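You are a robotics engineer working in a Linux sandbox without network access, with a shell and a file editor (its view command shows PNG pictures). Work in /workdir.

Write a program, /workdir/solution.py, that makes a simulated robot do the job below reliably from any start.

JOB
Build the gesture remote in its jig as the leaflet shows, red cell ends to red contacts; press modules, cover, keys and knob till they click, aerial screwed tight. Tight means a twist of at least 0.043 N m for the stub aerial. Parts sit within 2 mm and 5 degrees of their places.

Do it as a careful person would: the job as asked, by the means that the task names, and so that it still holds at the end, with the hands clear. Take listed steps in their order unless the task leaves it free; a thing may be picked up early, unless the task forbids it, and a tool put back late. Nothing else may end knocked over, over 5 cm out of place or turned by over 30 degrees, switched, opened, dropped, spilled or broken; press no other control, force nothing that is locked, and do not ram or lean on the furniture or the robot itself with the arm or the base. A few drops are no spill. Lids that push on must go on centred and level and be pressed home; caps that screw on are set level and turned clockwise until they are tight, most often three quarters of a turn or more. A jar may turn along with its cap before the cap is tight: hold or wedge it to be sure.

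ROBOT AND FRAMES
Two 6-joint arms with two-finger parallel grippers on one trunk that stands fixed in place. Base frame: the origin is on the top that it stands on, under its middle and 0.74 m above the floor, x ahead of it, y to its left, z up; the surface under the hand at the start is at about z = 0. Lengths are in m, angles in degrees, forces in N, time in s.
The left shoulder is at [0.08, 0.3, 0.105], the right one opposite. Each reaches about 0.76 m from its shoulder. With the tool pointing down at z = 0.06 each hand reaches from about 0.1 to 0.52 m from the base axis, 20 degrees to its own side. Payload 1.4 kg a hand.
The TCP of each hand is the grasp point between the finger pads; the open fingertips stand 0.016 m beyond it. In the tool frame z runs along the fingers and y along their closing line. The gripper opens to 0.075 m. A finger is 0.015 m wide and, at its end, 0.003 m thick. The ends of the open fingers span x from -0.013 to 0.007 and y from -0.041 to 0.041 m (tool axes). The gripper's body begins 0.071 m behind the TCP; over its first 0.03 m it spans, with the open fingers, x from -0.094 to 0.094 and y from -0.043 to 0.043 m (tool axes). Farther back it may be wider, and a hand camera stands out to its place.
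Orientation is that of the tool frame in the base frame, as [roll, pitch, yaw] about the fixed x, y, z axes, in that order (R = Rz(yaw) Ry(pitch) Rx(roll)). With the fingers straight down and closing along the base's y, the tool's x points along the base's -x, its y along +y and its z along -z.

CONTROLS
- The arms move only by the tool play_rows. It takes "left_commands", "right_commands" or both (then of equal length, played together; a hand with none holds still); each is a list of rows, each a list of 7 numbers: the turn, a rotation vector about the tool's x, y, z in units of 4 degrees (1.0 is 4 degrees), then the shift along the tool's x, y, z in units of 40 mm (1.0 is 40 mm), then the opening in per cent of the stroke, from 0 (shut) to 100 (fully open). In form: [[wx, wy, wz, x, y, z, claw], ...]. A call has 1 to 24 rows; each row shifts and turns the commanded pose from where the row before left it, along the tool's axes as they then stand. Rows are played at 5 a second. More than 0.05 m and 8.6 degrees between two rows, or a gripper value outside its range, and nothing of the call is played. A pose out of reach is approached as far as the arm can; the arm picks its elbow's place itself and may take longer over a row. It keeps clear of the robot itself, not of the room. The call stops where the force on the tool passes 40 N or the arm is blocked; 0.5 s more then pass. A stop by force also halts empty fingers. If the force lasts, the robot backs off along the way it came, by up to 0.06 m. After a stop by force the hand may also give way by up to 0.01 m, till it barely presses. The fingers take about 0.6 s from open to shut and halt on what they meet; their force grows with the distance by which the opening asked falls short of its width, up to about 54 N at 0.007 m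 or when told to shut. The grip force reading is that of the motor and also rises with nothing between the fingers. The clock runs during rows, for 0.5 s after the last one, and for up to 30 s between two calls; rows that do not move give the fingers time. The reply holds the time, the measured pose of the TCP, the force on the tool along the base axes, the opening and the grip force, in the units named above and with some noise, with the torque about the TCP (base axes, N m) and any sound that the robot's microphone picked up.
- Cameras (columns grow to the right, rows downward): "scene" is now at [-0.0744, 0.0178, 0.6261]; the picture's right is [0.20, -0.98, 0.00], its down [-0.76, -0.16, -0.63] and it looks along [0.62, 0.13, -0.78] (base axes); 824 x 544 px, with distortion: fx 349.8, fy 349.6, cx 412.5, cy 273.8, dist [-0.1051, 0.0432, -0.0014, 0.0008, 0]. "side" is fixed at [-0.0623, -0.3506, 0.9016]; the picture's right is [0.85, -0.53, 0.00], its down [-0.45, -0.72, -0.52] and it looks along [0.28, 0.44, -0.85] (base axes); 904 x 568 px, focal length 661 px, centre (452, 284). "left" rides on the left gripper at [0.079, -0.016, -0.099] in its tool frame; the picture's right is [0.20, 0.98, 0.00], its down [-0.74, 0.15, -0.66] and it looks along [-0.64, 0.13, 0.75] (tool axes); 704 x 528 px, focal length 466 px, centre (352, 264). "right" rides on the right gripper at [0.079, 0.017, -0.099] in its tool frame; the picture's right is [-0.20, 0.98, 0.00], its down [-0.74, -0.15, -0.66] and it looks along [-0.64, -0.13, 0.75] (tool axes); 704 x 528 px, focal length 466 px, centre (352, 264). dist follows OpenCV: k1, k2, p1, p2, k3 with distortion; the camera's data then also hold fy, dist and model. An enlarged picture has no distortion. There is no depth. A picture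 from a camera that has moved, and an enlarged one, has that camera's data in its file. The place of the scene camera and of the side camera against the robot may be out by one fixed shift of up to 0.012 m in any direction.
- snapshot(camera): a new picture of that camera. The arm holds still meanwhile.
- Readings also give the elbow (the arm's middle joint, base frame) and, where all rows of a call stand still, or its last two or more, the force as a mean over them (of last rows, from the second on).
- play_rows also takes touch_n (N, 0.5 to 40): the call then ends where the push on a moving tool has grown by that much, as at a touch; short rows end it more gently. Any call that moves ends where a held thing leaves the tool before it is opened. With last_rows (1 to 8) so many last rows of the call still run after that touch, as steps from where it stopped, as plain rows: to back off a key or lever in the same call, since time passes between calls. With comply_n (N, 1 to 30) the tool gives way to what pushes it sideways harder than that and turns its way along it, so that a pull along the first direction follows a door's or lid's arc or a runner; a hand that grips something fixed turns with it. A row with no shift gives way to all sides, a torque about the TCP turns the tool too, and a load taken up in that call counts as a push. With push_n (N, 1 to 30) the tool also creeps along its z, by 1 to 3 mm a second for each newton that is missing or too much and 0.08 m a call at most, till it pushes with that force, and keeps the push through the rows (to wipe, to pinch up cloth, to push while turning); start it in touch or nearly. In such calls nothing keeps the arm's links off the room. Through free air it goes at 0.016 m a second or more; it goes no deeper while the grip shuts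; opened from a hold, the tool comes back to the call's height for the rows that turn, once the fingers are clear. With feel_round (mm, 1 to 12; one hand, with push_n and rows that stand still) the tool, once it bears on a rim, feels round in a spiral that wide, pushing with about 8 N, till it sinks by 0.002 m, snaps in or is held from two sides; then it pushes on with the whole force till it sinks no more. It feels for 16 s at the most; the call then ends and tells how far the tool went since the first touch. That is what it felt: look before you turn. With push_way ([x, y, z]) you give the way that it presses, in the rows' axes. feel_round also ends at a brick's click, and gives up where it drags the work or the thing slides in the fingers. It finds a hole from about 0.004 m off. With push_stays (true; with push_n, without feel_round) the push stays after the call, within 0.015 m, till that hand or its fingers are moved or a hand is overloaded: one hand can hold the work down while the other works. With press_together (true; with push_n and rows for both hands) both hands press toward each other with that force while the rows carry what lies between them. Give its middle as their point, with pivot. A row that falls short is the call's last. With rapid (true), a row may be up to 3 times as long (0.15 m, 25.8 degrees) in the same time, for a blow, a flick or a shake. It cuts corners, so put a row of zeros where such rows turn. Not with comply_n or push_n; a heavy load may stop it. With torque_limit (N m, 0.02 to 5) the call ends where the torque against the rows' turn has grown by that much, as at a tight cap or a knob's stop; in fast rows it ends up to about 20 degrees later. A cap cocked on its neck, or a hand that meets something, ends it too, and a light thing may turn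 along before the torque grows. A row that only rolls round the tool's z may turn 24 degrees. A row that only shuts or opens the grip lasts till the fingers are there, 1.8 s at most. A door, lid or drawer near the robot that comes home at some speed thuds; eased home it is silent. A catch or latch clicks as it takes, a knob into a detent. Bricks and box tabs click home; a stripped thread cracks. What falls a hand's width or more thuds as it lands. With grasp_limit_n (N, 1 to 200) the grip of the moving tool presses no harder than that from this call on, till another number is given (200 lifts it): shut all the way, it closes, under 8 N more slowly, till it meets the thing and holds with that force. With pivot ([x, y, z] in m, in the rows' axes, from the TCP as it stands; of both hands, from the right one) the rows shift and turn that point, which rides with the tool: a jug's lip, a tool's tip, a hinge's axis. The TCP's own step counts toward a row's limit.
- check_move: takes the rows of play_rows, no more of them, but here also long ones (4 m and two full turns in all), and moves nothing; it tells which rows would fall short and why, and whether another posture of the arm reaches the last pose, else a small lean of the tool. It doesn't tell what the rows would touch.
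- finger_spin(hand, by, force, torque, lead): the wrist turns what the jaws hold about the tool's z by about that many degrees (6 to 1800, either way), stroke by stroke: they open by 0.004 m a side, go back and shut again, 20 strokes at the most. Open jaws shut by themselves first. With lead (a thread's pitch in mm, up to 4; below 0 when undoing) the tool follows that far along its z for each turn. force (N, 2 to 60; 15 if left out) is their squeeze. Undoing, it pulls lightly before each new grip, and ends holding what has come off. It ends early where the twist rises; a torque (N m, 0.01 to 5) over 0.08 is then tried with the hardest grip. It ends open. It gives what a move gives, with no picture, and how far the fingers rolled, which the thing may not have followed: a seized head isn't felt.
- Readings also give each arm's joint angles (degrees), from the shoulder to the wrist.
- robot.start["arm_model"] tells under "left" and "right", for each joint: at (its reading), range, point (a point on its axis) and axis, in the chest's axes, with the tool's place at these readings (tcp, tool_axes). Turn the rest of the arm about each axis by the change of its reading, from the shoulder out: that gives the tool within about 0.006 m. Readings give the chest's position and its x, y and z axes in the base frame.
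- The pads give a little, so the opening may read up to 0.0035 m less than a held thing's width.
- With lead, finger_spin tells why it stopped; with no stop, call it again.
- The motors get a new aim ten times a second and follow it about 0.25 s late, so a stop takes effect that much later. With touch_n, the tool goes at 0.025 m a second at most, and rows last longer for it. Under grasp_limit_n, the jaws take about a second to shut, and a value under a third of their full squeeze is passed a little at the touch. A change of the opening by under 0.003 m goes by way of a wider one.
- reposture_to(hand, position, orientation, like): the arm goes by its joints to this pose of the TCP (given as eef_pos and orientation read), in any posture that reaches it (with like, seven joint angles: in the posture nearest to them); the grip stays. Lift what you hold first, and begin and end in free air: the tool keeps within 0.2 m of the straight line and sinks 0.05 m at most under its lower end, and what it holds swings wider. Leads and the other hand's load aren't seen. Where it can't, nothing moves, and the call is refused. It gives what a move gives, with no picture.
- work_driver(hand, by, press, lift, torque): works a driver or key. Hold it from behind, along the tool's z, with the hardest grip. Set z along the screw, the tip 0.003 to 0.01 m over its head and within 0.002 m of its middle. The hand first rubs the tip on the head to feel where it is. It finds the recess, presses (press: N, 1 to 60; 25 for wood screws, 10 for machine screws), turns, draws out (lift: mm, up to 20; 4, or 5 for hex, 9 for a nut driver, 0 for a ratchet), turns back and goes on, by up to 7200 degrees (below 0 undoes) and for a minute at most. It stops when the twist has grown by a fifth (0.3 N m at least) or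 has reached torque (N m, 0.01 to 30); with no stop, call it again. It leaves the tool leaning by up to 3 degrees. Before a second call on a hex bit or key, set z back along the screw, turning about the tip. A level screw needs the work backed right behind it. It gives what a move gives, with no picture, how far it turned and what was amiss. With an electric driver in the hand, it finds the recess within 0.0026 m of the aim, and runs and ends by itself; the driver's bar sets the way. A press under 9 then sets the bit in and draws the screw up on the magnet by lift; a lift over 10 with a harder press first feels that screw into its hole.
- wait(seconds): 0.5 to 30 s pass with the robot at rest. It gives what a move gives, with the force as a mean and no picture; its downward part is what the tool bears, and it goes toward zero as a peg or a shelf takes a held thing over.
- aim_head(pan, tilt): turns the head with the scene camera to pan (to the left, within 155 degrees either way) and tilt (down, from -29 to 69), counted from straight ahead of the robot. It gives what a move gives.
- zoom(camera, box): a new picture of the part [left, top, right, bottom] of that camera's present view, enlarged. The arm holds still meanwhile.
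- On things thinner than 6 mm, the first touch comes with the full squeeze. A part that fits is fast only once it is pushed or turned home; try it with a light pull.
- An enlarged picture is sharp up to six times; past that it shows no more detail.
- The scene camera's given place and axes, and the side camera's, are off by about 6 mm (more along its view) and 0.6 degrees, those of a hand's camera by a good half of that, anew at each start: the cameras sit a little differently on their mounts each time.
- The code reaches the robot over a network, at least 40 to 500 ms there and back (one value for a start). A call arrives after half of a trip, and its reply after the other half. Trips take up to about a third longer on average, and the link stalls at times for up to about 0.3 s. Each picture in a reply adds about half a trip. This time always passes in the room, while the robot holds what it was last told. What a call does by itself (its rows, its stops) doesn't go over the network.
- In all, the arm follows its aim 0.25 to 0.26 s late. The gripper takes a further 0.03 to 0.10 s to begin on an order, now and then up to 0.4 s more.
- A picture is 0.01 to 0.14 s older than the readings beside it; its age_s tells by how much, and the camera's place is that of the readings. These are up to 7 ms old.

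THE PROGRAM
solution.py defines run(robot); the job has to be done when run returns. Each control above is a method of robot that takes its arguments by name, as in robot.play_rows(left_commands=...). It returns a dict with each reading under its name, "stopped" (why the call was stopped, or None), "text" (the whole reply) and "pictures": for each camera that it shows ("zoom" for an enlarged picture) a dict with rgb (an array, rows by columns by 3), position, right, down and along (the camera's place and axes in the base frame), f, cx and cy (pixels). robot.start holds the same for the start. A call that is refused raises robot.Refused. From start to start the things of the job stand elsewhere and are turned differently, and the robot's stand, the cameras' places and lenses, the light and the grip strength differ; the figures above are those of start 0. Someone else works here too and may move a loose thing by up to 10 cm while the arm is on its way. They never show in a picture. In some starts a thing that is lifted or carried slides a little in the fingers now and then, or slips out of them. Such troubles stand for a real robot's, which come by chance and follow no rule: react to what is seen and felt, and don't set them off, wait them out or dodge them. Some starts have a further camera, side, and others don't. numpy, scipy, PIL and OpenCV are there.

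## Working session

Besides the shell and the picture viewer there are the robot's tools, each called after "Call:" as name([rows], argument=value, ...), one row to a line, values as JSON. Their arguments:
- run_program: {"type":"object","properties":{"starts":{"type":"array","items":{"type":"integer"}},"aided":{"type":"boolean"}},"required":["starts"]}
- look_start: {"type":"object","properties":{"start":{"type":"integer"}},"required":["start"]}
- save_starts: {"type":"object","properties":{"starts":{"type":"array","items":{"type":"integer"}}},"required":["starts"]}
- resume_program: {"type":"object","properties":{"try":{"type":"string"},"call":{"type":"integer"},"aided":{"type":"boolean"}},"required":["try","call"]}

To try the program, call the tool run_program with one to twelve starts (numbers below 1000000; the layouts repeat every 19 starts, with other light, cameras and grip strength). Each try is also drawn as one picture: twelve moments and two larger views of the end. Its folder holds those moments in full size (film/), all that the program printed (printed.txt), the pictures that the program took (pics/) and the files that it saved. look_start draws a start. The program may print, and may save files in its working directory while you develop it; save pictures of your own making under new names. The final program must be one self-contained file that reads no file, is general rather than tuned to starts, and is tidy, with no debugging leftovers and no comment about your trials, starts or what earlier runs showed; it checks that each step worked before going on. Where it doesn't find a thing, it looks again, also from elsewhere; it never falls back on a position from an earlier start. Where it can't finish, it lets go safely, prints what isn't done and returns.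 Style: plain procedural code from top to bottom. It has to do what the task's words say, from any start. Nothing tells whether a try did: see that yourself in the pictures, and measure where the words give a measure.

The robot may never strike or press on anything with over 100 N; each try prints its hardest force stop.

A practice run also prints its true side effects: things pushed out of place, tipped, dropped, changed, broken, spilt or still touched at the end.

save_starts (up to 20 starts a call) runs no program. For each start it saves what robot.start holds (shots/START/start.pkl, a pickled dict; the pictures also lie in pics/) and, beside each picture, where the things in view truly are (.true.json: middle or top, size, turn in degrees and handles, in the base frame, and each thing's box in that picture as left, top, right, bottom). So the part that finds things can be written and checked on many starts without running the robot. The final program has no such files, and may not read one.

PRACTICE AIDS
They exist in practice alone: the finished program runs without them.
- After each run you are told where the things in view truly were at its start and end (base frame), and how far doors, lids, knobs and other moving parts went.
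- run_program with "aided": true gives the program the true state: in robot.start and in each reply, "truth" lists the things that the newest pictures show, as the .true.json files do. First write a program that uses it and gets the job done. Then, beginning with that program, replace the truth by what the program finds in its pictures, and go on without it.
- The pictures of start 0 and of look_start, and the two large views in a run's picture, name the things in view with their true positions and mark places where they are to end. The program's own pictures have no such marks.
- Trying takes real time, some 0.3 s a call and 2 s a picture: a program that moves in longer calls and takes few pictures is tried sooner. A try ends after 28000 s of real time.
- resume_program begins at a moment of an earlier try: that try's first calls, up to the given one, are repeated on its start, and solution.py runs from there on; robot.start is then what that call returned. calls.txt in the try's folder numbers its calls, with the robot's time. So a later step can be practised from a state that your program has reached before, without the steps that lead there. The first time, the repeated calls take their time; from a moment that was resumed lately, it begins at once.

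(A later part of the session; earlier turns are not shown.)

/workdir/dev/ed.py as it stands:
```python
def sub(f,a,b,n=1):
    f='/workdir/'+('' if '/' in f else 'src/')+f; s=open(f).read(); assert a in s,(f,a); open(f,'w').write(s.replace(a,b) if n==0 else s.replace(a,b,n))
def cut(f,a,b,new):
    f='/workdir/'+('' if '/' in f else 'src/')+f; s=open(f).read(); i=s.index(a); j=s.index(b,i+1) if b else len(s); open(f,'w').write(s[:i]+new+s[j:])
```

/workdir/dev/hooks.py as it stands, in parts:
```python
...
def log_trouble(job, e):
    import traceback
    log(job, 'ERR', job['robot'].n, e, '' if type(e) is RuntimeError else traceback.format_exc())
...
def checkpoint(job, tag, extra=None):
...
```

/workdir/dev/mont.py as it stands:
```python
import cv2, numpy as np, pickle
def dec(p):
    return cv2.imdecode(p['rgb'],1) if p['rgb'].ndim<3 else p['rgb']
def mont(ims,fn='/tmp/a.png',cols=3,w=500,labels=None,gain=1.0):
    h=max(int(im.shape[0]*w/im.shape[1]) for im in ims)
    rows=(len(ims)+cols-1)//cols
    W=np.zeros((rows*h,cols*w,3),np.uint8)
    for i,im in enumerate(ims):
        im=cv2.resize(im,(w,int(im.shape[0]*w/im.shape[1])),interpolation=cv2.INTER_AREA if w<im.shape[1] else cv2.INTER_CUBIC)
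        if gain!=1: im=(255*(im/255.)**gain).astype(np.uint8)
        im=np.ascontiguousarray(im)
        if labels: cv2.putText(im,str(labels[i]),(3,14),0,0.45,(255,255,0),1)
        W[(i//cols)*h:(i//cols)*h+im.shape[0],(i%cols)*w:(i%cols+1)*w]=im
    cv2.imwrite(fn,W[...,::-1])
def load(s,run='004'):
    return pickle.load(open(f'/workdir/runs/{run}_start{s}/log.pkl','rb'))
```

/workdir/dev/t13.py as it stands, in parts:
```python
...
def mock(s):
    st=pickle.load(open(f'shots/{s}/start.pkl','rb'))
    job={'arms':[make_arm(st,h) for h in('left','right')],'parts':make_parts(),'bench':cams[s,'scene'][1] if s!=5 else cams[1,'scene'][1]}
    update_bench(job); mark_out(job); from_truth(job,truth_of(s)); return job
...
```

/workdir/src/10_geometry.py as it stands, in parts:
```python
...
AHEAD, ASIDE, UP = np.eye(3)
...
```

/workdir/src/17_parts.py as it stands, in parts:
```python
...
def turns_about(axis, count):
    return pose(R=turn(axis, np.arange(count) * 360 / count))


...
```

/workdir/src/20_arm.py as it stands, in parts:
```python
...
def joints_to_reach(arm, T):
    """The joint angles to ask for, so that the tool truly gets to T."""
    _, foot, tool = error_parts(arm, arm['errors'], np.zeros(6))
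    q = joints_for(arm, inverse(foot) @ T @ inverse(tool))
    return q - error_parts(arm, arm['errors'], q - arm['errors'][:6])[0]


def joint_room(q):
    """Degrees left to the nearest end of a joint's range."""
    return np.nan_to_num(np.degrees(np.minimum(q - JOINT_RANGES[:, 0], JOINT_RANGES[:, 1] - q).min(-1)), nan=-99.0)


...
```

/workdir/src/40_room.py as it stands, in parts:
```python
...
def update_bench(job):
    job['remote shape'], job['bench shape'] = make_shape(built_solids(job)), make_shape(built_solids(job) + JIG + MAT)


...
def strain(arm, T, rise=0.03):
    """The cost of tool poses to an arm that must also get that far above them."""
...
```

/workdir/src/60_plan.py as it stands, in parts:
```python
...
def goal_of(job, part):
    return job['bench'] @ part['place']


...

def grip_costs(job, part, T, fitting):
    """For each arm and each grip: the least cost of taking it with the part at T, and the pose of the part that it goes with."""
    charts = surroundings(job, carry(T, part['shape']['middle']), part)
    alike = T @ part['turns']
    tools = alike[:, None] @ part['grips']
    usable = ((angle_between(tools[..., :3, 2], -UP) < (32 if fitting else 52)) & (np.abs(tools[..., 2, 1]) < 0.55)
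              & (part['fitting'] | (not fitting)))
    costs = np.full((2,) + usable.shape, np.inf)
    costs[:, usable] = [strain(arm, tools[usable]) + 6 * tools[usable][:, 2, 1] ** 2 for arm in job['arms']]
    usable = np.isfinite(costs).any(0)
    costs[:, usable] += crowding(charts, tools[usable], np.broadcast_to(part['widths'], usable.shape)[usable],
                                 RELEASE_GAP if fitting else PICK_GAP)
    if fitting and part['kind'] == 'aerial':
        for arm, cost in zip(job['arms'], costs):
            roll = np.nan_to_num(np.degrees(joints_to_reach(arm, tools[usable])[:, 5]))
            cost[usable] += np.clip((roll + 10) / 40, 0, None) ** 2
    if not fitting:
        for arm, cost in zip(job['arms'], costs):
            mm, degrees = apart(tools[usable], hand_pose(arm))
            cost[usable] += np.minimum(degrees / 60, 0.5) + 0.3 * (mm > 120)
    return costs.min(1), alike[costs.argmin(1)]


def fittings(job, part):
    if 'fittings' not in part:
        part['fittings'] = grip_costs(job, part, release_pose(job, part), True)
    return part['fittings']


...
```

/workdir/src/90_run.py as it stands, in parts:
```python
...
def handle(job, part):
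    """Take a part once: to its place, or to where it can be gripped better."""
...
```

```bash
cd /workdir; ls shots runs; cat dev/core.py | head -60; cat dev/hooks.py; cat build.py
```

```text
runs:
002_start8
003_start1
003_start5
003_start8
004_start2
004_start3
004_start7
004_start8
005_start0
005_start7
006_start0
006_start8
007_start0
007_start8
008_start0
009_start0
010_start0
011_start0
011_start18
011_start8
012_start8
014_start27
014_start37
015_start20
015_start27
015_start37
016_start20
016_start27
016_start37

shots:
0
1
10
11
12
13
14
15
16
17
18
2
3
4
5
6
7
8
9
import sys,os; sys.path.insert(0,'/workdir/dev')
import numpy as np, cv2, pickle, json, time, glob
from scipy.spatial.transform import Rotation
from mont import *
np.set_printoptions(precision=2,suppress=True,linewidth=200)
for _f in sorted(glob.glob('/workdir/src/*.py'))+['/workdir/dev/hooks.py']:
    exec(compile(open(_f).read(),_f,'exec'))
def V(l,gain=(1,1,1)):
    p=dict(l['pic']); p['rgb']=dec(p); return make_view(p,gain)
def LV(f):
    d=pickle.load(open(f,'rb')); d['view']['raw']=cv2.imdecode(d['view']['raw'],1); d['file']=f; d['view']['blurred']={}; return d
def rundir(r,s): return glob.glob(f'/workdir/runs/{int(r):03d}_start{s}*')[0]
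def views(r,s,pat='*'): return [LV(f) for f in sorted(glob.glob(rundir(r,s)+f'/v/*{pat}*.pkl'))]
def truth_of(s):
    tr=[json.load(open(f)) for f in glob.glob(f'/workdir/shots/{s%19}/**/*.true.json',recursive=True)]; out=[]
    for x in tr:
        for t in (x if isinstance(x,list) else x.get('things',x.get('truth'))):
            if not any(o['centre']==t['centre'] for o in out): out.append(t)
    return out
# dev-only logging
import os, pickle, time, json
DEV_UNITS = np.array([1000, 1000, 1000, 57.3, 57.3, 57.3])
def _fmt(x):
    if isinstance(x, np.ndarray): return '[' + ' '.join('%.1f' % v for v in x.ravel()) + ']'
    if isinstance(x, (float, np.floating)): return '%.2f' % x
    if isinstance(x, tuple): return '(' + ' '.join(_fmt(y) for y in x) + ')'
    return str(x)
def log(job, *a):
    with open('log.txt', 'a') as f: f.write('%5.0f %4.0f ' % (job.get('time', 0), time.process_time()) + ' '.join(_fmt(x) for x in a) + '\n')
def log_reply(job, r):
    job['time'] = r.get('time', job.get('time', 0))
    known = ('stopped', 'text', 'time', 'pictures', 'truth', 'chest position', 'chest axes', 'head pan, tilt', 'stops so far')
    extra = {k: v for k, v in r.items() if k not in known and not k.startswith('stopped') and not k.startswith(('left_', 'right_')) and 'allow a turn' not in k and k != 'taken' and 'times; it has' not in k}
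    if r.get('stopped') or extra:
        log(job, '  reply', job['robot'].n, (r.get('stopped') or '')[:110], extra or '', 'F', np.array(r.get('left_wrist_force', [])), np.array(r.get('right_wrist_force', [])))
def log_trouble(job, e):
    import traceback
    log(job, 'ERR', job['robot'].n, e, '' if type(e) is RuntimeError else traceback.format_exc())
def log_end(job):
    import resource
    log(job, 'END', job['robot'].n, [p['name'] for p in job['parts'] if not p['done']], 'MB', resource.getrusage(resource.RUSAGE_SELF).ru_maxrss // 1000)
    take = job['robot'].zoom(camera='scene', box=zoom_box(job, 'scene', carry(job['bench'], 0.04 * UP), 0.17)) if 'bench' in job else None
    if take: cv2.imwrite('end_zoom.jpg', take['pictures']['zoom']['rgb'][..., ::-1]); json.dump(take.get('truth', []), open('end_truth.json', 'w'))
def overlay(view,things,others=(),k=1,crop=None,gain=0.75,col=(0,255,255)):
    im=np.clip(view['raw']*view['gain'],0,255); im=(255*(im/255.)**gain).astype(np.uint8)
    im=cv2.resize(im,None,fx=k,fy=k,interpolation=cv2.INTER_CUBIC); allp=[]
    for i,(sh,T) in enumerate(things):
        e=visible_edges(view,sh,T,list(others)+[t for j,t in enumerate(things) if j!=i]+[t for t in view['in front'] if t[0] is not sh],700)
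        if e is None: continue
        P=(project(view,carry(T,e['points']))+.5)*k-.5; allp.append(P)
        for p,pl in zip(P,e['plain']): 
            x,y=np.round(p).astype(int); im[y:y+1+(k>2),x:x+1+(k>2)]=(255,0,255) if pl else col
    if crop and allp:
        P=np.vstack(allp); c=(P.min(0)+P.max(0))/2; h=max(np.ptp(P,axis=0))/2*crop
        im=cv2.getRectSubPix(im,(int(2*h),int(2*h)),tuple(map(float,c)))
    return im
def log_view(job, tag, view, things=(), **more):
    n = job['nview'] = job.get('nview', 0) + 1; os.makedirs('v', exist_ok=True)
    v = {**view, 'blurred': {}}; v['raw'] = cv2.imencode('.jpg', view['raw'], [cv2.IMWRITE_JPEG_QUALITY, 96, cv2.IMWRITE_JPEG_SAMPLING_FACTOR, cv2.IMWRITE_JPEG_SAMPLING_FACTOR_444])[1]
    state = [(p['name'], p['T'], p['done']) for p in job['parts']]
    pickle.dump(dict(tag=tag, view=v, things=list(things), bench=job.get('bench'), parts=state, **more), open('v/%03d_%s.pkl' % (n, tag.replace(' ', '_')), 'wb'))
    log(job, '  view', n, tag)
class Counting:
    def __init__(self, robot, n=0): self._r = robot; self.n = n; self.start = robot.start; self.Refused = robot.Refused; self.last = None
    def __getattr__(self, k):
        f = getattr(self._r, k)
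        def g(**kw):
            r = f(**kw); self.n += 1; self.last = r
            return r
        return g
def checkpoint(job, tag, extra=None):
    os.makedirs('cp', exist_ok=True); r = job['robot']; job['robot'] = None
    keep = [{k: p.pop(k) for k in ('grips', 'fittings', 'widths', 'costs') if k in p} for p in job['parts']]
    pics = {k: e['picture'] for k, e in job['eyes'].items()}
    for k, e in job['eyes'].items(): e['picture'] = {**pics[k], 'rgb': np.zeros(pics[k]['rgb'].shape[:2] + (0,), np.uint8)}
    pickle.dump((job, extra, r.n), open('cp/%04d_%s.pkl' % (r.n, tag.replace(' ', '_')), 'wb')); job['robot'] = r
    for p, k in zip(job['parts'], keep): p.update(k)
    for k, e in job['eyes'].items(): e['picture'] = pics[k]
    log(job, 'checkpoint', r.n, tag)
def restore(robot, f):
    job, extra, n = pickle.load(open(f, 'rb')); job['robot'] = Counting(robot, n)
    for p, q in zip(job['parts'], make_parts()):
        p.update({k: v for k, v in q.items() if k not in ('T', 'done', 'tries', 'fast')}); p.pop('fittings', None)
    update_bench(job); return job, extra
def log_truth(job, part, arm=None):
    if 'truth' not in job['robot'].start: return
    m = carry(goal_of(job, part), part['shape']['middle'])
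    if arm:
        view = take_view(job, arm['side'], m, 0.07); log_view(job, 'lowered ' + part['name'], view, [(part['shape'], goal_of(job, part))])
    ts = [t for t in job['robot'].last.get('truth', []) if tname(t) == part['name']]
    if ts:
        t = min(ts, key=lambda t: np.linalg.norm(t['centre'] - m))
        log(job, '   truth', part['name'], (np.array(t['centre']) - m) / MM, 'yaw', t['yaw'], 'tilt', t['tilt'], 'z', np.array(t['foot_top_z']) / MM - 18)
NAMES={'red-tipped cell':'cell','main board':'board','remote cover':'cover','speed knob':'knob'}
def tname(t): return NAMES.get(t['name'],t['name'].replace(' cap',''))
# build.py [final | extra dev files...]
import sys,glob,re
src=''.join(open(f).read() for f in sorted(glob.glob('/workdir/src/*.py')))
if sys.argv[1:]==['final']:
    src=''.join(l for l in src.splitlines(True) if '#DEV' not in l).rstrip()+'\n'
else:
    src+=''.join('\n'+open(f).read() for f in ['/workdir/dev/hooks.py']+sys.argv[1:])
open('/workdir/solution.py','w').write(src); compile(src,'solution.py','exec'); print(len(src.splitlines()),'lines')
import dis,builtins,types
g={'__name__':'x'}; exec(compile(src,'solution.py','exec'),g); used=set()
def walk(c):
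    for i in dis.get_instructions(c):
        if i.opname in('LOAD_GLOBAL','LOAD_NAME'):
            used.add(i.argval)
            if i.opname=='LOAD_GLOBAL' and i.argval not in g and not hasattr(builtins,i.argval): print('UNDEFINED',i.argval,'in',c.co_name)
    for k in c.co_consts:
        if isinstance(k,types.CodeType): walk(k)
walk(compile(src,'solution.py','exec'))
if sys.argv[1:]==['final']: print('unused:',[k for k in g if k not in used and not k.startswith('__') and k!='run'])
```

```bash
cd /workdir; cat dev/t13.py; grep -n "finger_spin\|spin" runs/011*/calls.txt runs/016*/calls.txt | head; grep -h "spin" runs/011*/log.txt runs/016*/log.txt | cut -c1-700 | head
```

```text
from core import *
cams=pickle.load(open('dev/cams.pkl','rb'))
NAMES={'red-tipped cell':'cell','main board':'board','remote cover':'cover','speed knob':'knob'}
def from_truth(job,truth):
    for t in truth:
        n=NAMES.get(t['name'],t['name'].replace(' cap','')); p=[p for p in job['parts'] if p['name']==n and p['T'] is None]
        if not p: continue
        p=p[0]; tl=t['tilt']; R=turn(UP,t['yaw'])
        if n=='cell': R=R@turn(ASIDE,tl if tl<50 else 0)
        else: R=R@turn(AHEAD,tl)
        p['T']=pose(t['centre'],R)@pose(-p['shape']['middle'])
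    job['parts'][-1]['T']=job['bench']@place_at(-294,-75,0)
def mock(s):
    st=pickle.load(open(f'shots/{s}/start.pkl','rb'))
    job={'arms':[make_arm(st,h) for h in('left','right')],'parts':make_parts(),'bench':cams[s,'scene'][1] if s!=5 else cams[1,'scene'][1]}
    update_bench(job); mark_out(job); from_truth(job,truth_of(s)); return job
if __name__=='__main__':
  for s in map(int,sys.argv[1:]):
    job=mock(s); out=[]; t0=time.time()
    for p in job['parts']:
        if p['T'] is None: out.append(p['name']+' unseen'); p['done']=True; update_bench(job); continue
        txt=p['name'][:6]
        for k in range(5):
            try: pl=plan_part(job,p)
            except RuntimeError as e: txt+=' FAIL'; break
            g=p['grips'][pl['grip']]; a=pl['from']@g; b=pl['to']@g
            txt+=' %s%.1f(%.0f,%.0f)'%(pl['arm']['side'][0],pl['cost'],angle_between(a[:3,2],-UP),angle_between(b[:3,2],-UP))
            if pl['home']: break
            T=pl['to']; top,tilt=tipping(p,T[2,:3]); txt+='>%d'%tilt
            rests=carry(p['turns'],p['rests']).reshape(-1,3); r=rests[angle_between(rests,T[2,:3]).argmin()]
            z=carry(T,p['shape']['corners'])[:,2].min(); z=MAT_TOP if z>.01 else 0
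            T=pose(T[:3,3],turn_between(T[:3,:3]@r,UP)@T[:3,:3]); p['T']=shifted(T,UP*(z-carry(T,p['shape']['corners'])[:,2].min()))
        out.append(txt); p['done']=True; update_bench(job)
    print(s,'%.0fs'%(time.time()-t0),' | '.join(out))
runs/011_start0/calls.txt:758:758 1160.7 s finger_spin
runs/011_start18/calls.txt:710:710 1281.0 s finger_spin
runs/011_start8/calls.txt:677:677 1149.1 s finger_spin
runs/016_start27/calls.txt:685:685 1039.4 s finger_spin
runs/016_start27/calls.txt:686:686 1063.2 s finger_spin
runs/016_start27/calls.txt:718:718 1121.1 s finger_spin
runs/016_start27/calls.txt:719:719 1142.8 s finger_spin
runs/016_start27/calls.txt:752:752 1202.0 s finger_spin
runs/016_start27/calls.txt:753:753 1225.5 s finger_spin
runs/016_start27/calls.txt:787:787 1288.1 s finger_spin
 1039   77 spin the arm has no room for the strokes right_elbow: [0.1831, -0.232, 0.3401]
 1063   77 spin the arm has no room for the strokes right_elbow: [0.1858, -0.2331, 0.339]
 1121   80 spin the arm has no room for the strokes right_elbow: [0.182, -0.2338, 0.3409]
 1143   80 spin the grip shut on nothing right_elbow: [0.1839, -0.2338, 0.3401]
 1202   82 spin the arm has no room for the strokes right_elbow: [0.181, -0.2339, 0.341]
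 1226   82 spin the arm has no room for the strokes right_elbow: [0.1831, -0.2351, 0.341]
 1288   86 spin the arm has no room for the strokes right_elbow: [0.1789, -0.231, 0.341]
 1312   86 spin the arm has no room for the strokes right_elbow: [0.1862, -0.227, 0.337]
 1372   88 spin the arm has no room for the strokes right_elbow: [0.1809, -0.2338, 0.3411]
 1395   88 spin the arm has no room for the strokes right_elbow: [0.1869, -0.2309, 0.338]
```

```bash
cd /workdir; cat > dev/t20.py <<'EOF'
from t13 import *
for s in range(19):
    job=mock(s); p=job['parts'][-1]; arm=job['arms'][1]; G=goal_of(job,p); g=p['grips'][0]
    tools=G@turns_about(UP,72)@g; q=np.degrees(joints_to_reach(arm,tools)); o=np.argsort(q[:,5]); q=q[o]
    w=[np.interp(r,q[:,5],q[:,3]) for r in (-110,-90,-60,-30,0,30,60,90,110)]
    ql=np.degrees(joints_to_reach(job['arms'][0],tools)); ok=joint_room(np.radians(ql))>0
    print(s,G[:3,3].round(3),'foot',arm['foot'].round(3),'d %.3f'%np.linalg.norm(G[:2,3]-arm['foot'][:2]),np.round(w).astype(int),'left ok',ok.sum())
EOF
cd /workdir; python dev/t20.py 2>&1 | tail -22; grep -n "finger_spin" -A0 runs/011_start*/calls.txt | head; grep -h "spin\|aerial" runs/011_start*/log.txt | grep -v "view\|checkpoint" | cut -c1-330 | tail -30
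```

```text
/workdir/dev/t20.py:7: RuntimeWarning: invalid value encountered in cast
  print(s,G[:3,3].round(3),'foot',arm['foot'].round(3),'d %.3f'%np.linalg.norm(G[:2,3]-arm['foot'][:2]),np.round(w).astype(int),'left ok',ok.sum())
0 [0.38 0.09 0.06] foot [ 0.06 -0.3   0.  ] d 0.508 [-9223372036854775808 -9223372036854775808 -9223372036854775808 -9223372036854775808 -9223372036854775808 -9223372036854775808 -9223372036854775808 -9223372036854775808 -9223372036854775808] left ok 50
1 [ 0.38 -0.01  0.06] foot [ 0.06 -0.3   0.  ] d 0.435 [77 80 85 91 94 91 85 80 77] left ok 20
2 [ 0.38 -0.06  0.06] foot [ 0.06 -0.3   0.  ] d 0.404 [73 75 78 81 83 81 78 75 73] left ok 1
3 [ 0.33 -0.01  0.06] foot [ 0.06 -0.3   0.  ] d 0.400 [73 74 78 81 82 81 78 74 73] left ok 49
4 [ 0.38 -0.11  0.06] foot [ 0.06 -0.3   0.  ] d 0.376 [71 72 74 77 78 77 74 72 71] left ok 0
5 [ 0.38 -0.01  0.06] foot [ 0.06 -0.3   0.  ] d 0.436 [77 80 85 91 94 91 85 80 77] left ok 20
6 [ 0.38 -0.01  0.06] foot [ 0.06 -0.3   0.  ] d 0.436 [77 80 85 91 94 91 85 80 77] left ok 20
7 [ 0.38 -0.01  0.06] foot [ 0.06 -0.3   0.  ] d 0.436 [77 80 85 91 95 91 85 80 77] left ok 20
8 [ 0.38 -0.06  0.06] foot [ 0.06 -0.3   0.  ] d 0.404 [73 75 78 81 83 81 78 75 73] left ok 1
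9 [ 0.38 -0.21  0.06] foot [ 0.06 -0.3   0.  ] d 0.336 [68 69 71 72 73 72 71 69 68] left ok 0
10 [ 0.38 -0.11  0.06] foot [ 0.06 -0.3   0.  ] d 0.376 [71 72 74 77 78 77 74 72 71] left ok 0
11 [ 0.38 -0.31  0.06] foot [ 0.06 -0.3   0.  ] d 0.324 [68 68 70 71 72 71 70 68 68] left ok 0
12 [ 0.38 -0.11  0.06] foot [ 0.06 -0.3   0.  ] d 0.376 [71 72 74 77 78 77 74 72 71] left ok 0
13 [ 0.38 -0.11  0.06] foot [ 0.06 -0.3   0.  ] d 0.376 [71 72 74 77 78 77 74 72 71] left ok 0
14 [ 0.38 -0.11  0.06] foot [ 0.06 -0.3   0.  ] d 0.376 [71 72 74 77 78 77 74 72 71] left ok 0
15 [ 0.38 -0.06  0.06] foot [ 0.06 -0.3   0.  ] d 0.404 [73 75 78 81 83 81 78 75 73] left ok 1
16 [ 0.38 -0.11  0.06] foot [ 0.06 -0.3   0.  ] d 0.376 [71 72 74 77 78 77 74 72 71] left ok 0
17 [ 0.38 -0.11  0.06] foot [ 0.06 -0.3   0.  ] d 0.376 [71 72 74 77 78 77 74 72 71] left ok 0
18 [ 0.38 -0.01  0.06] foot [ 0.06 -0.3   0.  ] d 0.435 [77 80 85 91 94 91 85 80 77] left ok 20
runs/011_start0/calls.txt:758:758 1160.7 s finger_spin
--
runs/011_start18/calls.txt:710:710 1281.0 s finger_spin
--
runs/011_start8/calls.txt:677:677 1149.1 s finger_spin
 1202   61   search aerial [(453, 0.74, 0.74, 0), (460, 0.74, 0.76, 0)]
 1202   61 look aerial (0.74 0.76) [-0.3 0.3 -0.2] 0.26 1.82
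 1202   61 plan aerial right 1.31 True tilt 0.26 648.16 147.11
 1224   62   search aerial [(262, 0.8, 0.42, 0), (264, 0.8, 0.43, 0)]
 1224   62 look aerial (0.80 0.43) [1.5 -3.2 -2.6] 0.15 -2.56
 1224   62 plan aerial right 0.53 True tilt 0.15 6.67 1.31
 1246   62 in hand aerial 0.70 [0.3 -1.4 0.9 -0.3 1.2 -0.1] w 11.90
 1255   63 in hand aerial 0.64 [-0.0 0.0 0.1 -0.1 0.5 -0.1] w 11.90
 1260   63 over aerial [-0.6 -0.7 7.6]
   12    7   search aerial [(580, 0.95, 0.87, 0), (342, 0.6, 0.93, 98)]
   12    8   search aerial [(325, 0.57, 0.58, 0)]
   12   11   search aerial [(387, 0.34, 0.58, 91), (341, 0.31, 0.54, 92)]
   12   12   search aerial [(111, 0.35, 0.81, 0), (122, 0.44, 0.39, 91)]
   12   14   search aerial [(811, 0.89, 0.85, 0)]
   12   19   search aerial [(873, 0.9, 0.84, 0)]
   12   19 found aerial [269.1 304.7 58.5] 0.09 0.90 0.84
 1021   58 plan aerial left 4.61 False tilt 0.09 245.78 4.15
 1027   59   search aerial [(271, 0.82, 0.42, 1), (274, 0.84, 0.42, 1)]
 1027   59 look aerial (0.84 0.42) [-1.3 0.5 -2.2] 0.52 15.80
 1027   59 plan aerial left 4.31 False tilt 0.52 3.45 4.04
 1050   60 in hand aerial 0.71 [0.6 -0.2 -0.3 0.4 0.0 -0.2] w 11.80
 1057   60   search aerial [(459, 0.83, 0.63, 0), (467, 0.83, 0.64, 0)]
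 1057   60 look aerial (0.83 0.64) [-0.8 -1.6 -1.2] 0.30 18.31
 1057   60 plan aerial right 1.46 True tilt 0.30 531.89 29.73
 1078   61   search aerial [(289, 0.8, 0.48, 0), (291, 0.81, 0.48, 0)]
 1078   61 look aerial (0.81 0.48) [-0.1 2.7 -0.7] 0.42 17.27
 1078   61 plan aerial right 0.71 True tilt 0.42 3.37 2.40
 1094   61 in hand aerial 0.82 [-1.7 0.0 0.3 0.2 0.0 -0.0] w 12.00
 1103   62 in hand aerial 0.80 [-0.0 0.1 -0.0 -0.1 0.0 -0.1] w 12.00
 1108   62 over aerial [1.0 1.2 10.6]
```

```bash
cd /workdir; for s in 0 18 8; do echo == $s; tail -7 runs/011_start$s/log.txt | cut -c1-260; tail -4 runs/011_start$s/calls.txt; done; python - <<'EOF'
import pickle
st=pickle.load(open('shots/1/start.pkl','rb'))
print(st['arm_model']['right']['range'], st['arm_model']['right']['at'])
EOF
grep -h "reply 68[56]" runs/016_start27/log.txt | cut -c1-400;  grep -h "spin" -B1 runs/016_start37/log.txt | cut -c1-400 | head -8
```

```text
== 0
right_grip_width: 0.0483
right_gripper_force: 0.1
right_joint angles: [-99.4, 12.2, 0.0, 72.2, 78.5, 88.4, -0.3]
right_elbow: [0.048, -0.375, 0.
 1104   69   view 175 pushed aerial
 1165   69   view 176 released aerial
 1165   69 checkpoint 763 done aerial
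764 1170.9 s play_rows
765 1176.4 s play_rows
766 1179.3 s play_rows
767 1180.5 s play_rows
== 18
 1284   63   reply right 2 {}  {'stops so far': '2, the hardest at 48 N'} F [-0.3 -0.3 -2.3] w 16.5
 1286   63   reply right 3 {}  {'stops so far': '2, the hardest at 48 N'} F [0.3 -0.5 -2.3] w 16.5
 1286   63   view 156 released aerial
 1286   63 checkpoint 715 done aerial
 1292   63   reply right 33 {}  {'stops so far': '2, the hardest at 48 N'} F [3.2 -5.2 3.9] w 16.5
 1295   63   reply right 33 {}  {'stops so far': '2, the hardest at 48 N'} F [-1.3 -3.7 1.5] w 16.5
 1296   63   reply right 3 {}  {'stops so far': '2, the hardest at 48 N'} F [0.1 2.4 -1.3] w 16.5
715 1286.1 s zoom
716 1292.0 s play_rows
717 1294.7 s play_rows
718 1296.3 s play_rows
== 8
right_torque: [0.0, -0.02, 0.08]
right_grip_width: 0.0122
right_gripper_force: 13.5
right_joint angles: [2
 1113   62   view 152 pushed aerial
 1154   62   view 153 released aerial
 1154   62 checkpoint 682 done aerial
682 1154.1 s zoom
683 1159.9 s play_rows
684 1161.8 s play_rows
685 1163.3 s play_rows
[[-148.0, 173.0], [-88.0, 118.0], [0.0, 0.0], [2.0, 175.0], [-88.0, 88.0], [2.0, 178.0], [-118.0, 118.0]] [0.25, 24.85, 0.0, 72.9, 81.87, 89.63, 0.64]
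 1039   77   reply 685 the arm has no room for the strokes {'fingers rolled': 3.0, 'strokes': 3} F [0.7 0.3 0.1] [-4.0 -0.1 -0.3]
 1063   77   reply 686 the arm has no room for the strokes {'fingers rolled': 3.0, 'strokes': 3} F [0.5 -0.6 -0.2] [-6.1 -3.1 -2.1]
 1350  104   reply 1003 the arm has no room for the strokes {'fingers rolled': 2.0, 'strokes': 2} F [0.7 0.9 0.0] [2.7 2.4 -0.3]
 1350  104 spin the arm has no room for the strokes right_elbow: [0.1872, -0.2021, 0.3289]
--
 1368  104   reply 1004 the arm has no room for the strokes {'fingers rolled': 2.0, 'strokes': 2} F [0.2 -0.1 0.3] [5.0 4.9 2.4]
 1368  104 spin the arm has no room for the strokes right_elbow: [0.1872, -0.2041, 0.3291]
--
 1429  107   reply 1038 the arm has no room for the strokes {'fingers rolled': 3.0, 'strokes': 3} F [0.3 0.2 -0.9] [2.3 3.4 0.5]
 1429  107 spin the arm has no room for the strokes right_elbow: [0.1849, -0.2129, 0.3341]
```

```bash
cd /workdir; for s in 0 18 8; do echo == $s; n=$(grep -n "pushed aerial" runs/011_start$s/log.txt | cut -d: -f1); awk -v n=$n 'NR>n-22 && NR<n+40' runs/011_start$s/log.txt | grep -i "spin\|roll\|stroke\|twist\|stopped\|joint\|torque" | cut -c1-330 | head -8; done; sed -n 683,687p runs/016_start27/calls.txt; grep -i "twist\|aerial\|turn" runs/011_start*/printed.txt | cut -c1-300 | head
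```

```text
== 0
== 18
== 8
683 1013.2 s zoom
684 1015.5 s play_rows
685 1039.4 s finger_spin
686 1063.2 s finger_spin
687 1064.6 s play_rowsawk: fatal: cannot open file `NR>n-22 && NR<n+40' for reading: No such file or directory
awk: fatal: cannot open file `NR>n-22 && NR<n+40' for reading: No such file or directory
awk: fatal: cannot open file `NR>n-22 && NR<n+40' for reading: No such file or directory
```

```bash
cd /workdir; for s in 0 18 8; do echo == $s; n=$(grep -n "pushed aerial" runs/011_start$s/log.txt | tail -1 | cut -d: -f1); sed -n "$((n-24)),$((n+3))p" runs/011_start$s/log.txt | cut -c1-250 | tail -n 22 | grep -v "^left\|reply right 2 {}" ; done
```

```text
== 0
 1104   69   view 174 pushed aerial
 1104   69 checkpoint 757 set aerial
 1104   69 time: 1160.7
right_eef_pos: [0.0085, -0.6388, 0.2041]
right_orientation: [178.5, 17.1, 80.9]
right_wrist_force: [-0.4, 0.0, -0.5]
right_torque: [-0.01, 0.0, 0.01]
right_grip_width: 0.0483
right_gripper_force: 0.1
right_joint angles: [-99.4, 12.2, 0.0, 72.2, 78.5, 88.4, -0.3]
right_elbow: [0.048, -0.375, 0.
 1104   69   view 175 pushed aerial
 1165   69   view 176 released aerial
 1165   69 checkpoint 763 done aerial
== 18
 1266   63 time: 1281.0
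right_eef_pos: [0.3879, -0.0045, 0.0654]
right_orientation: [179.9, 1.8, 100.3]
right_wrist_force: [2.7, 0.8, 2.8]
right_mean force: [1.53, 0.87, 2.65]
right_torque: [-0.04, 0.05, 0.0]
right_grip_width: 0.0003
right_gripper_force: 0.4
right_joint angles: [37
 1266   63   view 155 pushed aerial
 1286   63   reply right 3 {}  {'stops so far': '2, the hardest at 48 N'} F [0.3 -0.5 -2.3] w 16.5
== 8
 1113   62 checkpoint 676 set aerial
 1113   62 time: 1149.1
right_eef_pos: [0.3874, -0.0704, 0.0831]
right_orientation: [-177.2, -0.1, 91.7]
right_wrist_force: [0.1, 0.2, 0.5]
right_mean force: [0.55, 0.13, -0.09]
right_torque: [0.0, -0.02, 0.08]
right_grip_width: 0.0122
right_gripper_force: 13.5
right_joint angles: [2
 1113   62   view 152 pushed aerial
 1154   62   view 153 released aerial
 1154   62 checkpoint 682 done aerial
```

```bash
cd /workdir; python - <<'EOF'
import sys; sys.path.insert(0,'dev')
from ed import *
sub('src/60_plan.py',"""    costs[:, usable] = [strain(arm, tools[usable]) + 6 * tools[usable][:, 2, 1] ** 2 for arm in job['arms']]
""","""    screwing = fitting and part['kind'] == 'aerial'
    costs[:, usable] = [(screwing_strain if screwing else strain)(arm, tools[usable]) + 6 * tools[usable][:, 2, 1] ** 2
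                        for arm in job['arms']]
""")
cut('src/60_plan.py',"    if fitting and part['kind'] == 'aerial':\n","    if not fitting:\n","")
sub('src/60_plan.py',"def grip_costs(",'''def screwing_strain(arm, T):
    """The strokes run from the wrist's roll at T to the end of its range, and the arm is most stretched at a roll of zero."""
    roll = np.nan_to_num(np.degrees(joints_to_reach(arm, T)[:, 5]))
    return np.where((0 < roll) & (roll < 95), strain(arm, T, 0.01) + ((roll - 20) / 45) ** 2, np.inf)


def grip_costs(''')
EOF
cat > dev/x_aer.py <<'EOF'
def build(job):
    for kind in ('board', 'cover', 'aerial'):
        while left := [part for part in job['parts'] if part['kind'] == kind and not part['done']]:
            part = left[0]
            if part['tries'] >= 4:
                raise RuntimeError('gave up on the %s' % part['name'])
            part['tries'] += 1
            try:
                handle(job, part)
            except (RuntimeError, ValueError, job['robot'].Refused) as trouble:
                print('Trying again: %s.' % trouble)
                log_trouble(job, trouble)
            checkpoint(job, 'after ' + part['name'])
EOF
cat > dev/t20.py <<'EOF'
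from t13 import *
for s in range(19):
    job=mock(s); p=job['parts'][-1]
    for q in job['parts'][:-1]: q['done']=True
    update_bench(job)
    c,G=fittings(job,p); a,g=np.unravel_index(c.argmin(),c.shape); arm=job['arms'][a]
    print(s,arm['side'],c.min().round(2),np.degrees(joints_to_reach(arm,G[a,g]@p['grips'][g])).round(), c.min(1))
EOF
python dev/t20.py; python build.py dev/x_aer.py; rm -rf runs/00[2-9]* runs/010* runs/012* runs/*/pics; df -h . | tail -1
```

```text
0 left 0.16 [-37.  34.  69.  77.  -0.  38.] [0.16  inf]
1 right 2.65 [36. 40. 59. 81. -0. 81.] [3.36 2.65]
2 right 0.83 [32. 38. 63. 80. -0. 47.] [ inf 0.83]
3 right 0.64 [42. 37. 64. 79. -0. 42.] [1.22 0.64]
4 right 0.02 [29. 34. 69. 77. -0. 14.] [ inf 0.02]
5 right 2.64 [36. 40. 59. 81. -0. 81.] [3.37 2.64]
6 right 2.64 [36. 40. 59. 81. -0. 81.] [3.36 2.64]
7 right 2.65 [36. 40. 59. 81. -0. 81.] [3.38 2.65]
8 right 0.83 [32. 37. 63. 80. -0. 47.] [ inf 0.83]
9 right 0.02 [14. 24. 84. 73. -0. 14.] [ inf 0.02]
10 right 0.02 [29. 34. 69. 77. -0. 14.] [ inf 0.02]
11 right 0.01 [-5. 20. 88. 71. -0. 25.] [ inf 0.01]
12 right 0.02 [29. 34. 69. 77. -0. 14.] [ inf 0.02]
13 right 0.02 [29. 34. 69. 77. -0. 14.] [ inf 0.02]
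14 right 0.02 [29. 34. 69. 77. -0. 14.] [ inf 0.02]
15 right 0.83 [32. 38. 63. 80. -0. 47.] [ inf 0.83]
16 right 0.02 [29. 34. 69. 77. -0. 14.] [ inf 0.02]
17 right 0.02 [29. 34. 69. 77. -0. 14.] [ inf 0.02]
18 right 2.64 [36. 40. 59. 81. -0. 81.] [3.37 2.64]
2278 lines
/dev/vda        252G  2.1G   80G   3% /
```

Call:
run_program(starts=[37,27,4,0], aided=true)

```text
start 37: the program ran to its end; ended at 448 s after 255 calls; force stops 0; side effects: none; picture: runs/017_start37/film.png
truly, at the start (base frame, m): red-tipped cell middle [0.166, 0.062, 0.007], turned -166.0 degrees; red-tipped cell middle [0.484, 0.065, 0.025], turned -91.0 degrees; red-tipped cell middle [0.225, 0.36, 0.025], turned -74.0 degrees; main board middle [0.44, 0.275, 0.043], turned -90.0 degrees; tilt module middle [0.231, 0.123, 0.024], turned -28.0 degrees; screen module middle [0.173, -0.124, 0.007], turned 154.0 degrees; radio module middle [0.245, -0.251, 0.025], turned 117.0 degrees; buzzer middle [0.458, -0.016, 0.025], turned -48.0 degrees; remote cover middle [0.426, -0.212, 0.036], turned -120.0 degrees; blue key cap middle [0.285, -0.046, 0.024], turned -180.0 degrees; purple key cap middle [0.302, -0.338, 0.006], turned 151.0 degrees; yellow key cap middle [0.367, -0.064, 0.024], turned -12.0 degrees; green key cap middle [0.191, -0.17, 0.008], turned -111.0 degrees; red key cap middle [0.268, -0.33, 0.006], turned -167.0 degrees; white key cap middle [0.161, 0.101, 0.006], turned 150.0 degrees; speed knob middle [0.325, 0.376, 0.026], turned -90.0 degrees
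truly, at the end (base frame, m): red-tipped cell middle [0.166, 0.062, 0.007], turned -166.0 degrees; red-tipped cell middle [0.484, 0.065, 0.025], turned -91.0 degrees; red-tipped cell middle [0.225, 0.36, 0.025], turned -74.0 degrees; main board middle [0.351, 0.06, 0.052], turned -90.0 degrees; tilt module middle [0.231, 0.123, 0.024], turned -28.0 degrees; screen module middle [0.173, -0.124, 0.007], turned 154.0 degrees; radio module middle [0.245, -0.251, 0.025], turned 117.0 degrees; buzzer middle [0.458, -0.016, 0.025], turned -48.0 degrees; remote cover middle [0.35, 0.06, 0.049], turned -90.0 degrees; blue key cap middle [0.285, -0.046, 0.024], turned -180.0 degrees; purple key cap middle [0.302, -0.338, 0.006], turned 151.0 degrees; yellow key cap middle [0.367, -0.064, 0.024], turned -12.0 degrees; green key cap middle [0.191, -0.17, 0.008], turned -111.0 degrees; red key cap middle [0.268, -0.33, 0.006], turned -167.0 degrees; white key cap middle [0.161, 0.101, 0.006], turned 150.0 degrees; speed knob middle [0.325, 0.376, 0.026], turned -91.0 degrees
Stopped: gave up on the aerial.
Not fitted: cell, cell, cell, screen module, tilt module, radio module, buzzer, blue key, purple key, yellow key, green key, red key, white key, knob, aerial.

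start 27: the program ran to its end; ended at 456 s after 224 calls; force stops 0; side effects: none; picture: runs/017_start27/film.png
truly, at the start (base frame, m): red-tipped cell middle [0.241, 0.341, 0.025], turned 178.0 degrees; red-tipped cell middle [0.161, -0.096, 0.007], turned 165.0 degrees; red-tipped cell middle [0.376, -0.134, 0.025], turned -70.0 degrees; main board middle [0.44, 0.225, 0.043], turned -90.0 degrees; tilt module middle [0.505, 0.08, 0.024], turned -69.0 degrees; screen module middle [0.438, -0.036, 0.025], turned 97.0 degrees; radio module middle [0.204, -0.368, 0.007], turned 111.0 degrees; buzzer middle [0.358, 0.329, 0.025], turned 82.0 degrees; remote cover middle [0.402, -0.342, 0.034], turned 131.0 degrees; blue key cap middle [0.242, -0.034, 0.024], turned 19.0 degrees; purple key cap middle [0.224, -0.173, 0.024], turned -25.0 degrees; yellow key cap middle [0.487, -0.218, 0.024], turned 105.0 degrees; green key cap middle [0.285, -0.343, 0.006], turned 148.0 degrees; red key cap middle [0.485, -0.142, 0.024], turned 123.0 degrees; white key cap middle [0.176, -0.06, 0.006], turned -168.0 degrees; speed knob middle [0.369, 0.294, 0.026], turned -81.0 degrees
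truly, at the end (base frame, m): red-tipped cell middle [0.241, 0.341, 0.025], turned 178.0 degrees; red-tipped cell middle [0.161, -0.096, 0.007], turned 165.0 degrees; red-tipped cell middle [0.376, -0.134, 0.025], turned -70.0 degrees; main board middle [0.351, 0.01, 0.052], turned -90.0 degrees; tilt module middle [0.505, 0.08, 0.024], turned -69.0 degrees; screen module middle [0.438, -0.036, 0.025], turned 97.0 degrees; radio module middle [0.204, -0.368, 0.007], turned 111.0 degrees; buzzer middle [0.358, 0.329, 0.025], turned 82.0 degrees; remote cover middle [0.35, 0.01, 0.049], turned -90.0 degrees; blue key cap middle [0.242, -0.034, 0.024], turned 19.0 degrees; purple key cap middle [0.224, -0.173, 0.024], turned -25.0 degrees; yellow key cap middle [0.487, -0.218, 0.024], turned 105.0 degrees; green key cap middle [0.285, -0.343, 0.006], turned 148.0 degrees; red key cap middle [0.485, -0.142, 0.024], turned 123.0 degrees; white key cap middle [0.176, -0.06, 0.006], turned -168.0 degrees; speed knob middle [0.369, 0.294, 0.026], turned -81.0 degrees
Not fitted: cell, cell, cell, screen module, tilt module, radio module, buzzer, blue key, purple key, yellow key, green key, red key, white key, knob.

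start 4: the program ran to its end; ended at 446 s after 292 calls; force stops 0; side effects: none; picture: runs/017_start4/film.png
truly, at the start (base frame, m): red-tipped cell middle [0.168, 0.166, 0.007], turned -53.0 degrees; red-tipped cell middle [0.153, 0.23, 0.007], turned -31.0 degrees; red-tipped cell middle [0.155, 0.211, 0.007], turned 146.0 degrees; main board middle [0.44, 0.175, 0.043], turned -90.0 degrees; tilt module middle [0.185, -0.418, 0.006], turned 28.0 degrees; screen module middle [0.25, -0.398, 0.012], turned -46.0 degrees; radio module middle [0.16, 0.058, 0.007], turned -26.0 degrees; buzzer middle [0.218, 0.222, 0.025], turned -163.0 degrees; remote cover middle [0.347, -0.23, 0.036], turned 13.0 degrees; blue key cap middle [0.247, -0.101, 0.024], turned 139.0 degrees; purple key cap middle [0.175, -0.193, 0.006], turned -34.0 degrees; yellow key cap middle [0.188, -0.269, 0.006], turned -61.0 degrees; green key cap middle [0.345, -0.393, 0.006], turned 41.0 degrees; red key cap middle [0.483, -0.164, 0.024], turned -39.0 degrees; white key cap middle [0.255, -0.067, 0.024], turned 36.0 degrees; speed knob middle [0.192, -0.085, 0.008], turned -54.0 degrees
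truly, at the end (base frame, m): red-tipped cell middle [0.168, 0.166, 0.007], turned -53.0 degrees; red-tipped cell middle [0.153, 0.23, 0.007], turned -31.0 degrees; red-tipped cell middle [0.155, 0.211, 0.007], turned 146.0 degrees; main board middle [0.35, -0.041, 0.052], turned -90.0 degrees; tilt module middle [0.185, -0.418, 0.006], turned 28.0 degrees; screen module middle [0.25, -0.399, 0.012], turned -46.0 degrees; radio module middle [0.16, 0.058, 0.007], turned -26.0 degrees; buzzer middle [0.218, 0.222, 0.025], turned -163.0 degrees; remote cover middle [0.35, -0.04, 0.049], turned -90.0 degrees; blue key cap middle [0.247, -0.101, 0.024], turned 139.0 degrees; purple key cap middle [0.175, -0.193, 0.006], turned -34.0 degrees; yellow key cap middle [0.188, -0.269, 0.006], turned -61.0 degrees; green key cap middle [0.345, -0.393, 0.006], turned 41.0 degrees; red key cap middle [0.483, -0.164, 0.024], turned -39.0 degrees; white key cap middle [0.255, -0.067, 0.024], turned 36.0 degrees; speed knob middle [0.192, -0.085, 0.008], turned -54.0 degrees
Not fitted: cell, cell, cell, screen module, tilt module, radio module, buzzer, blue key, purple key, yellow key, green key, red key, white key, knob.

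start 0: the program ran to its end; ended at 729 s after 396 calls; force stops 0; side effects: none; picture: runs/017_start0/film.png
truly, at the start (base frame, m): red-tipped cell middle [0.148, 0.19, 0.007], turned 166.0 degrees; red-tipped cell middle [0.273, 0.256, 0.025], turned 97.0 degrees; red-tipped cell middle [0.213, 0.564, 0.007], turned -173.0 degrees; main board middle [0.44, 0.375, 0.043], turned -90.0 degrees; tilt module middle [0.229, -0.246, 0.006], turned -22.0 degrees; screen module middle [0.483, 0.044, 0.025], turned 98.0 degrees; radio module middle [0.19, -0.113, 0.007], turned 111.0 degrees; buzzer middle [0.348, 0.417, 0.025], turned 110.0 degrees; remote cover middle [0.403, -0.147, 0.036], turned 0.0 degrees; blue key cap middle [0.161, -0.164, 0.006], turned -3.0 degrees; purple key cap middle [0.213, 0.234, 0.024], turned -155.0 degrees; yellow key cap middle [0.211, -0.159, 0.024], turned 48.0 degrees; green key cap middle [0.145, 0.004, 0.006], turned -137.0 degrees; red key cap middle [0.262, 0.047, 0.024], turned -23.0 degrees; white key cap middle [0.156, 0.121, 0.006], turned 164.0 degrees; speed knob middle [0.171, 0.235, 0.008], turned 62.0 degrees
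truly, at the end (base frame, m): red-tipped cell middle [0.148, 0.19, 0.007], turned 166.0 degrees; red-tipped cell middle [0.273, 0.256, 0.025], turned 97.0 degrees; red-tipped cell middle [0.213, 0.564, 0.007], turned -173.0 degrees; main board middle [0.351, 0.159, 0.052], turned -90.0 degrees; tilt module middle [0.229, -0.246, 0.006], turned -22.0 degrees; screen module middle [0.483, 0.044, 0.025], turned 98.0 degrees; radio module middle [0.19, -0.113, 0.007], turned 111.0 degrees; buzzer middle [0.348, 0.417, 0.025], turned 110.0 degrees; remote cover middle [0.351, 0.16, 0.049], turned -90.0 degrees; blue key cap middle [0.161, -0.164, 0.006], turned -3.0 degrees; purple key cap middle [0.213, 0.234, 0.024], turned -155.0 degrees; yellow key cap middle [0.211, -0.159, 0.024], turned 48.0 degrees; green key cap middle [0.145, 0.004, 0.006], turned -137.0 degrees; red key cap middle [0.262, 0.047, 0.024], turned -23.0 degrees; white key cap middle [0.156, 0.121, 0.006], turned 164.0 degrees; speed knob middle [0.171, 0.235, 0.008], turned 62.0 degrees
Stopped: gave up on the aerial.
Not fitted: cell, cell, cell, screen module, tilt module, radio module, buzzer, blue key, purple key, yellow key, green key, red key, white key, knob, aerial.
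```

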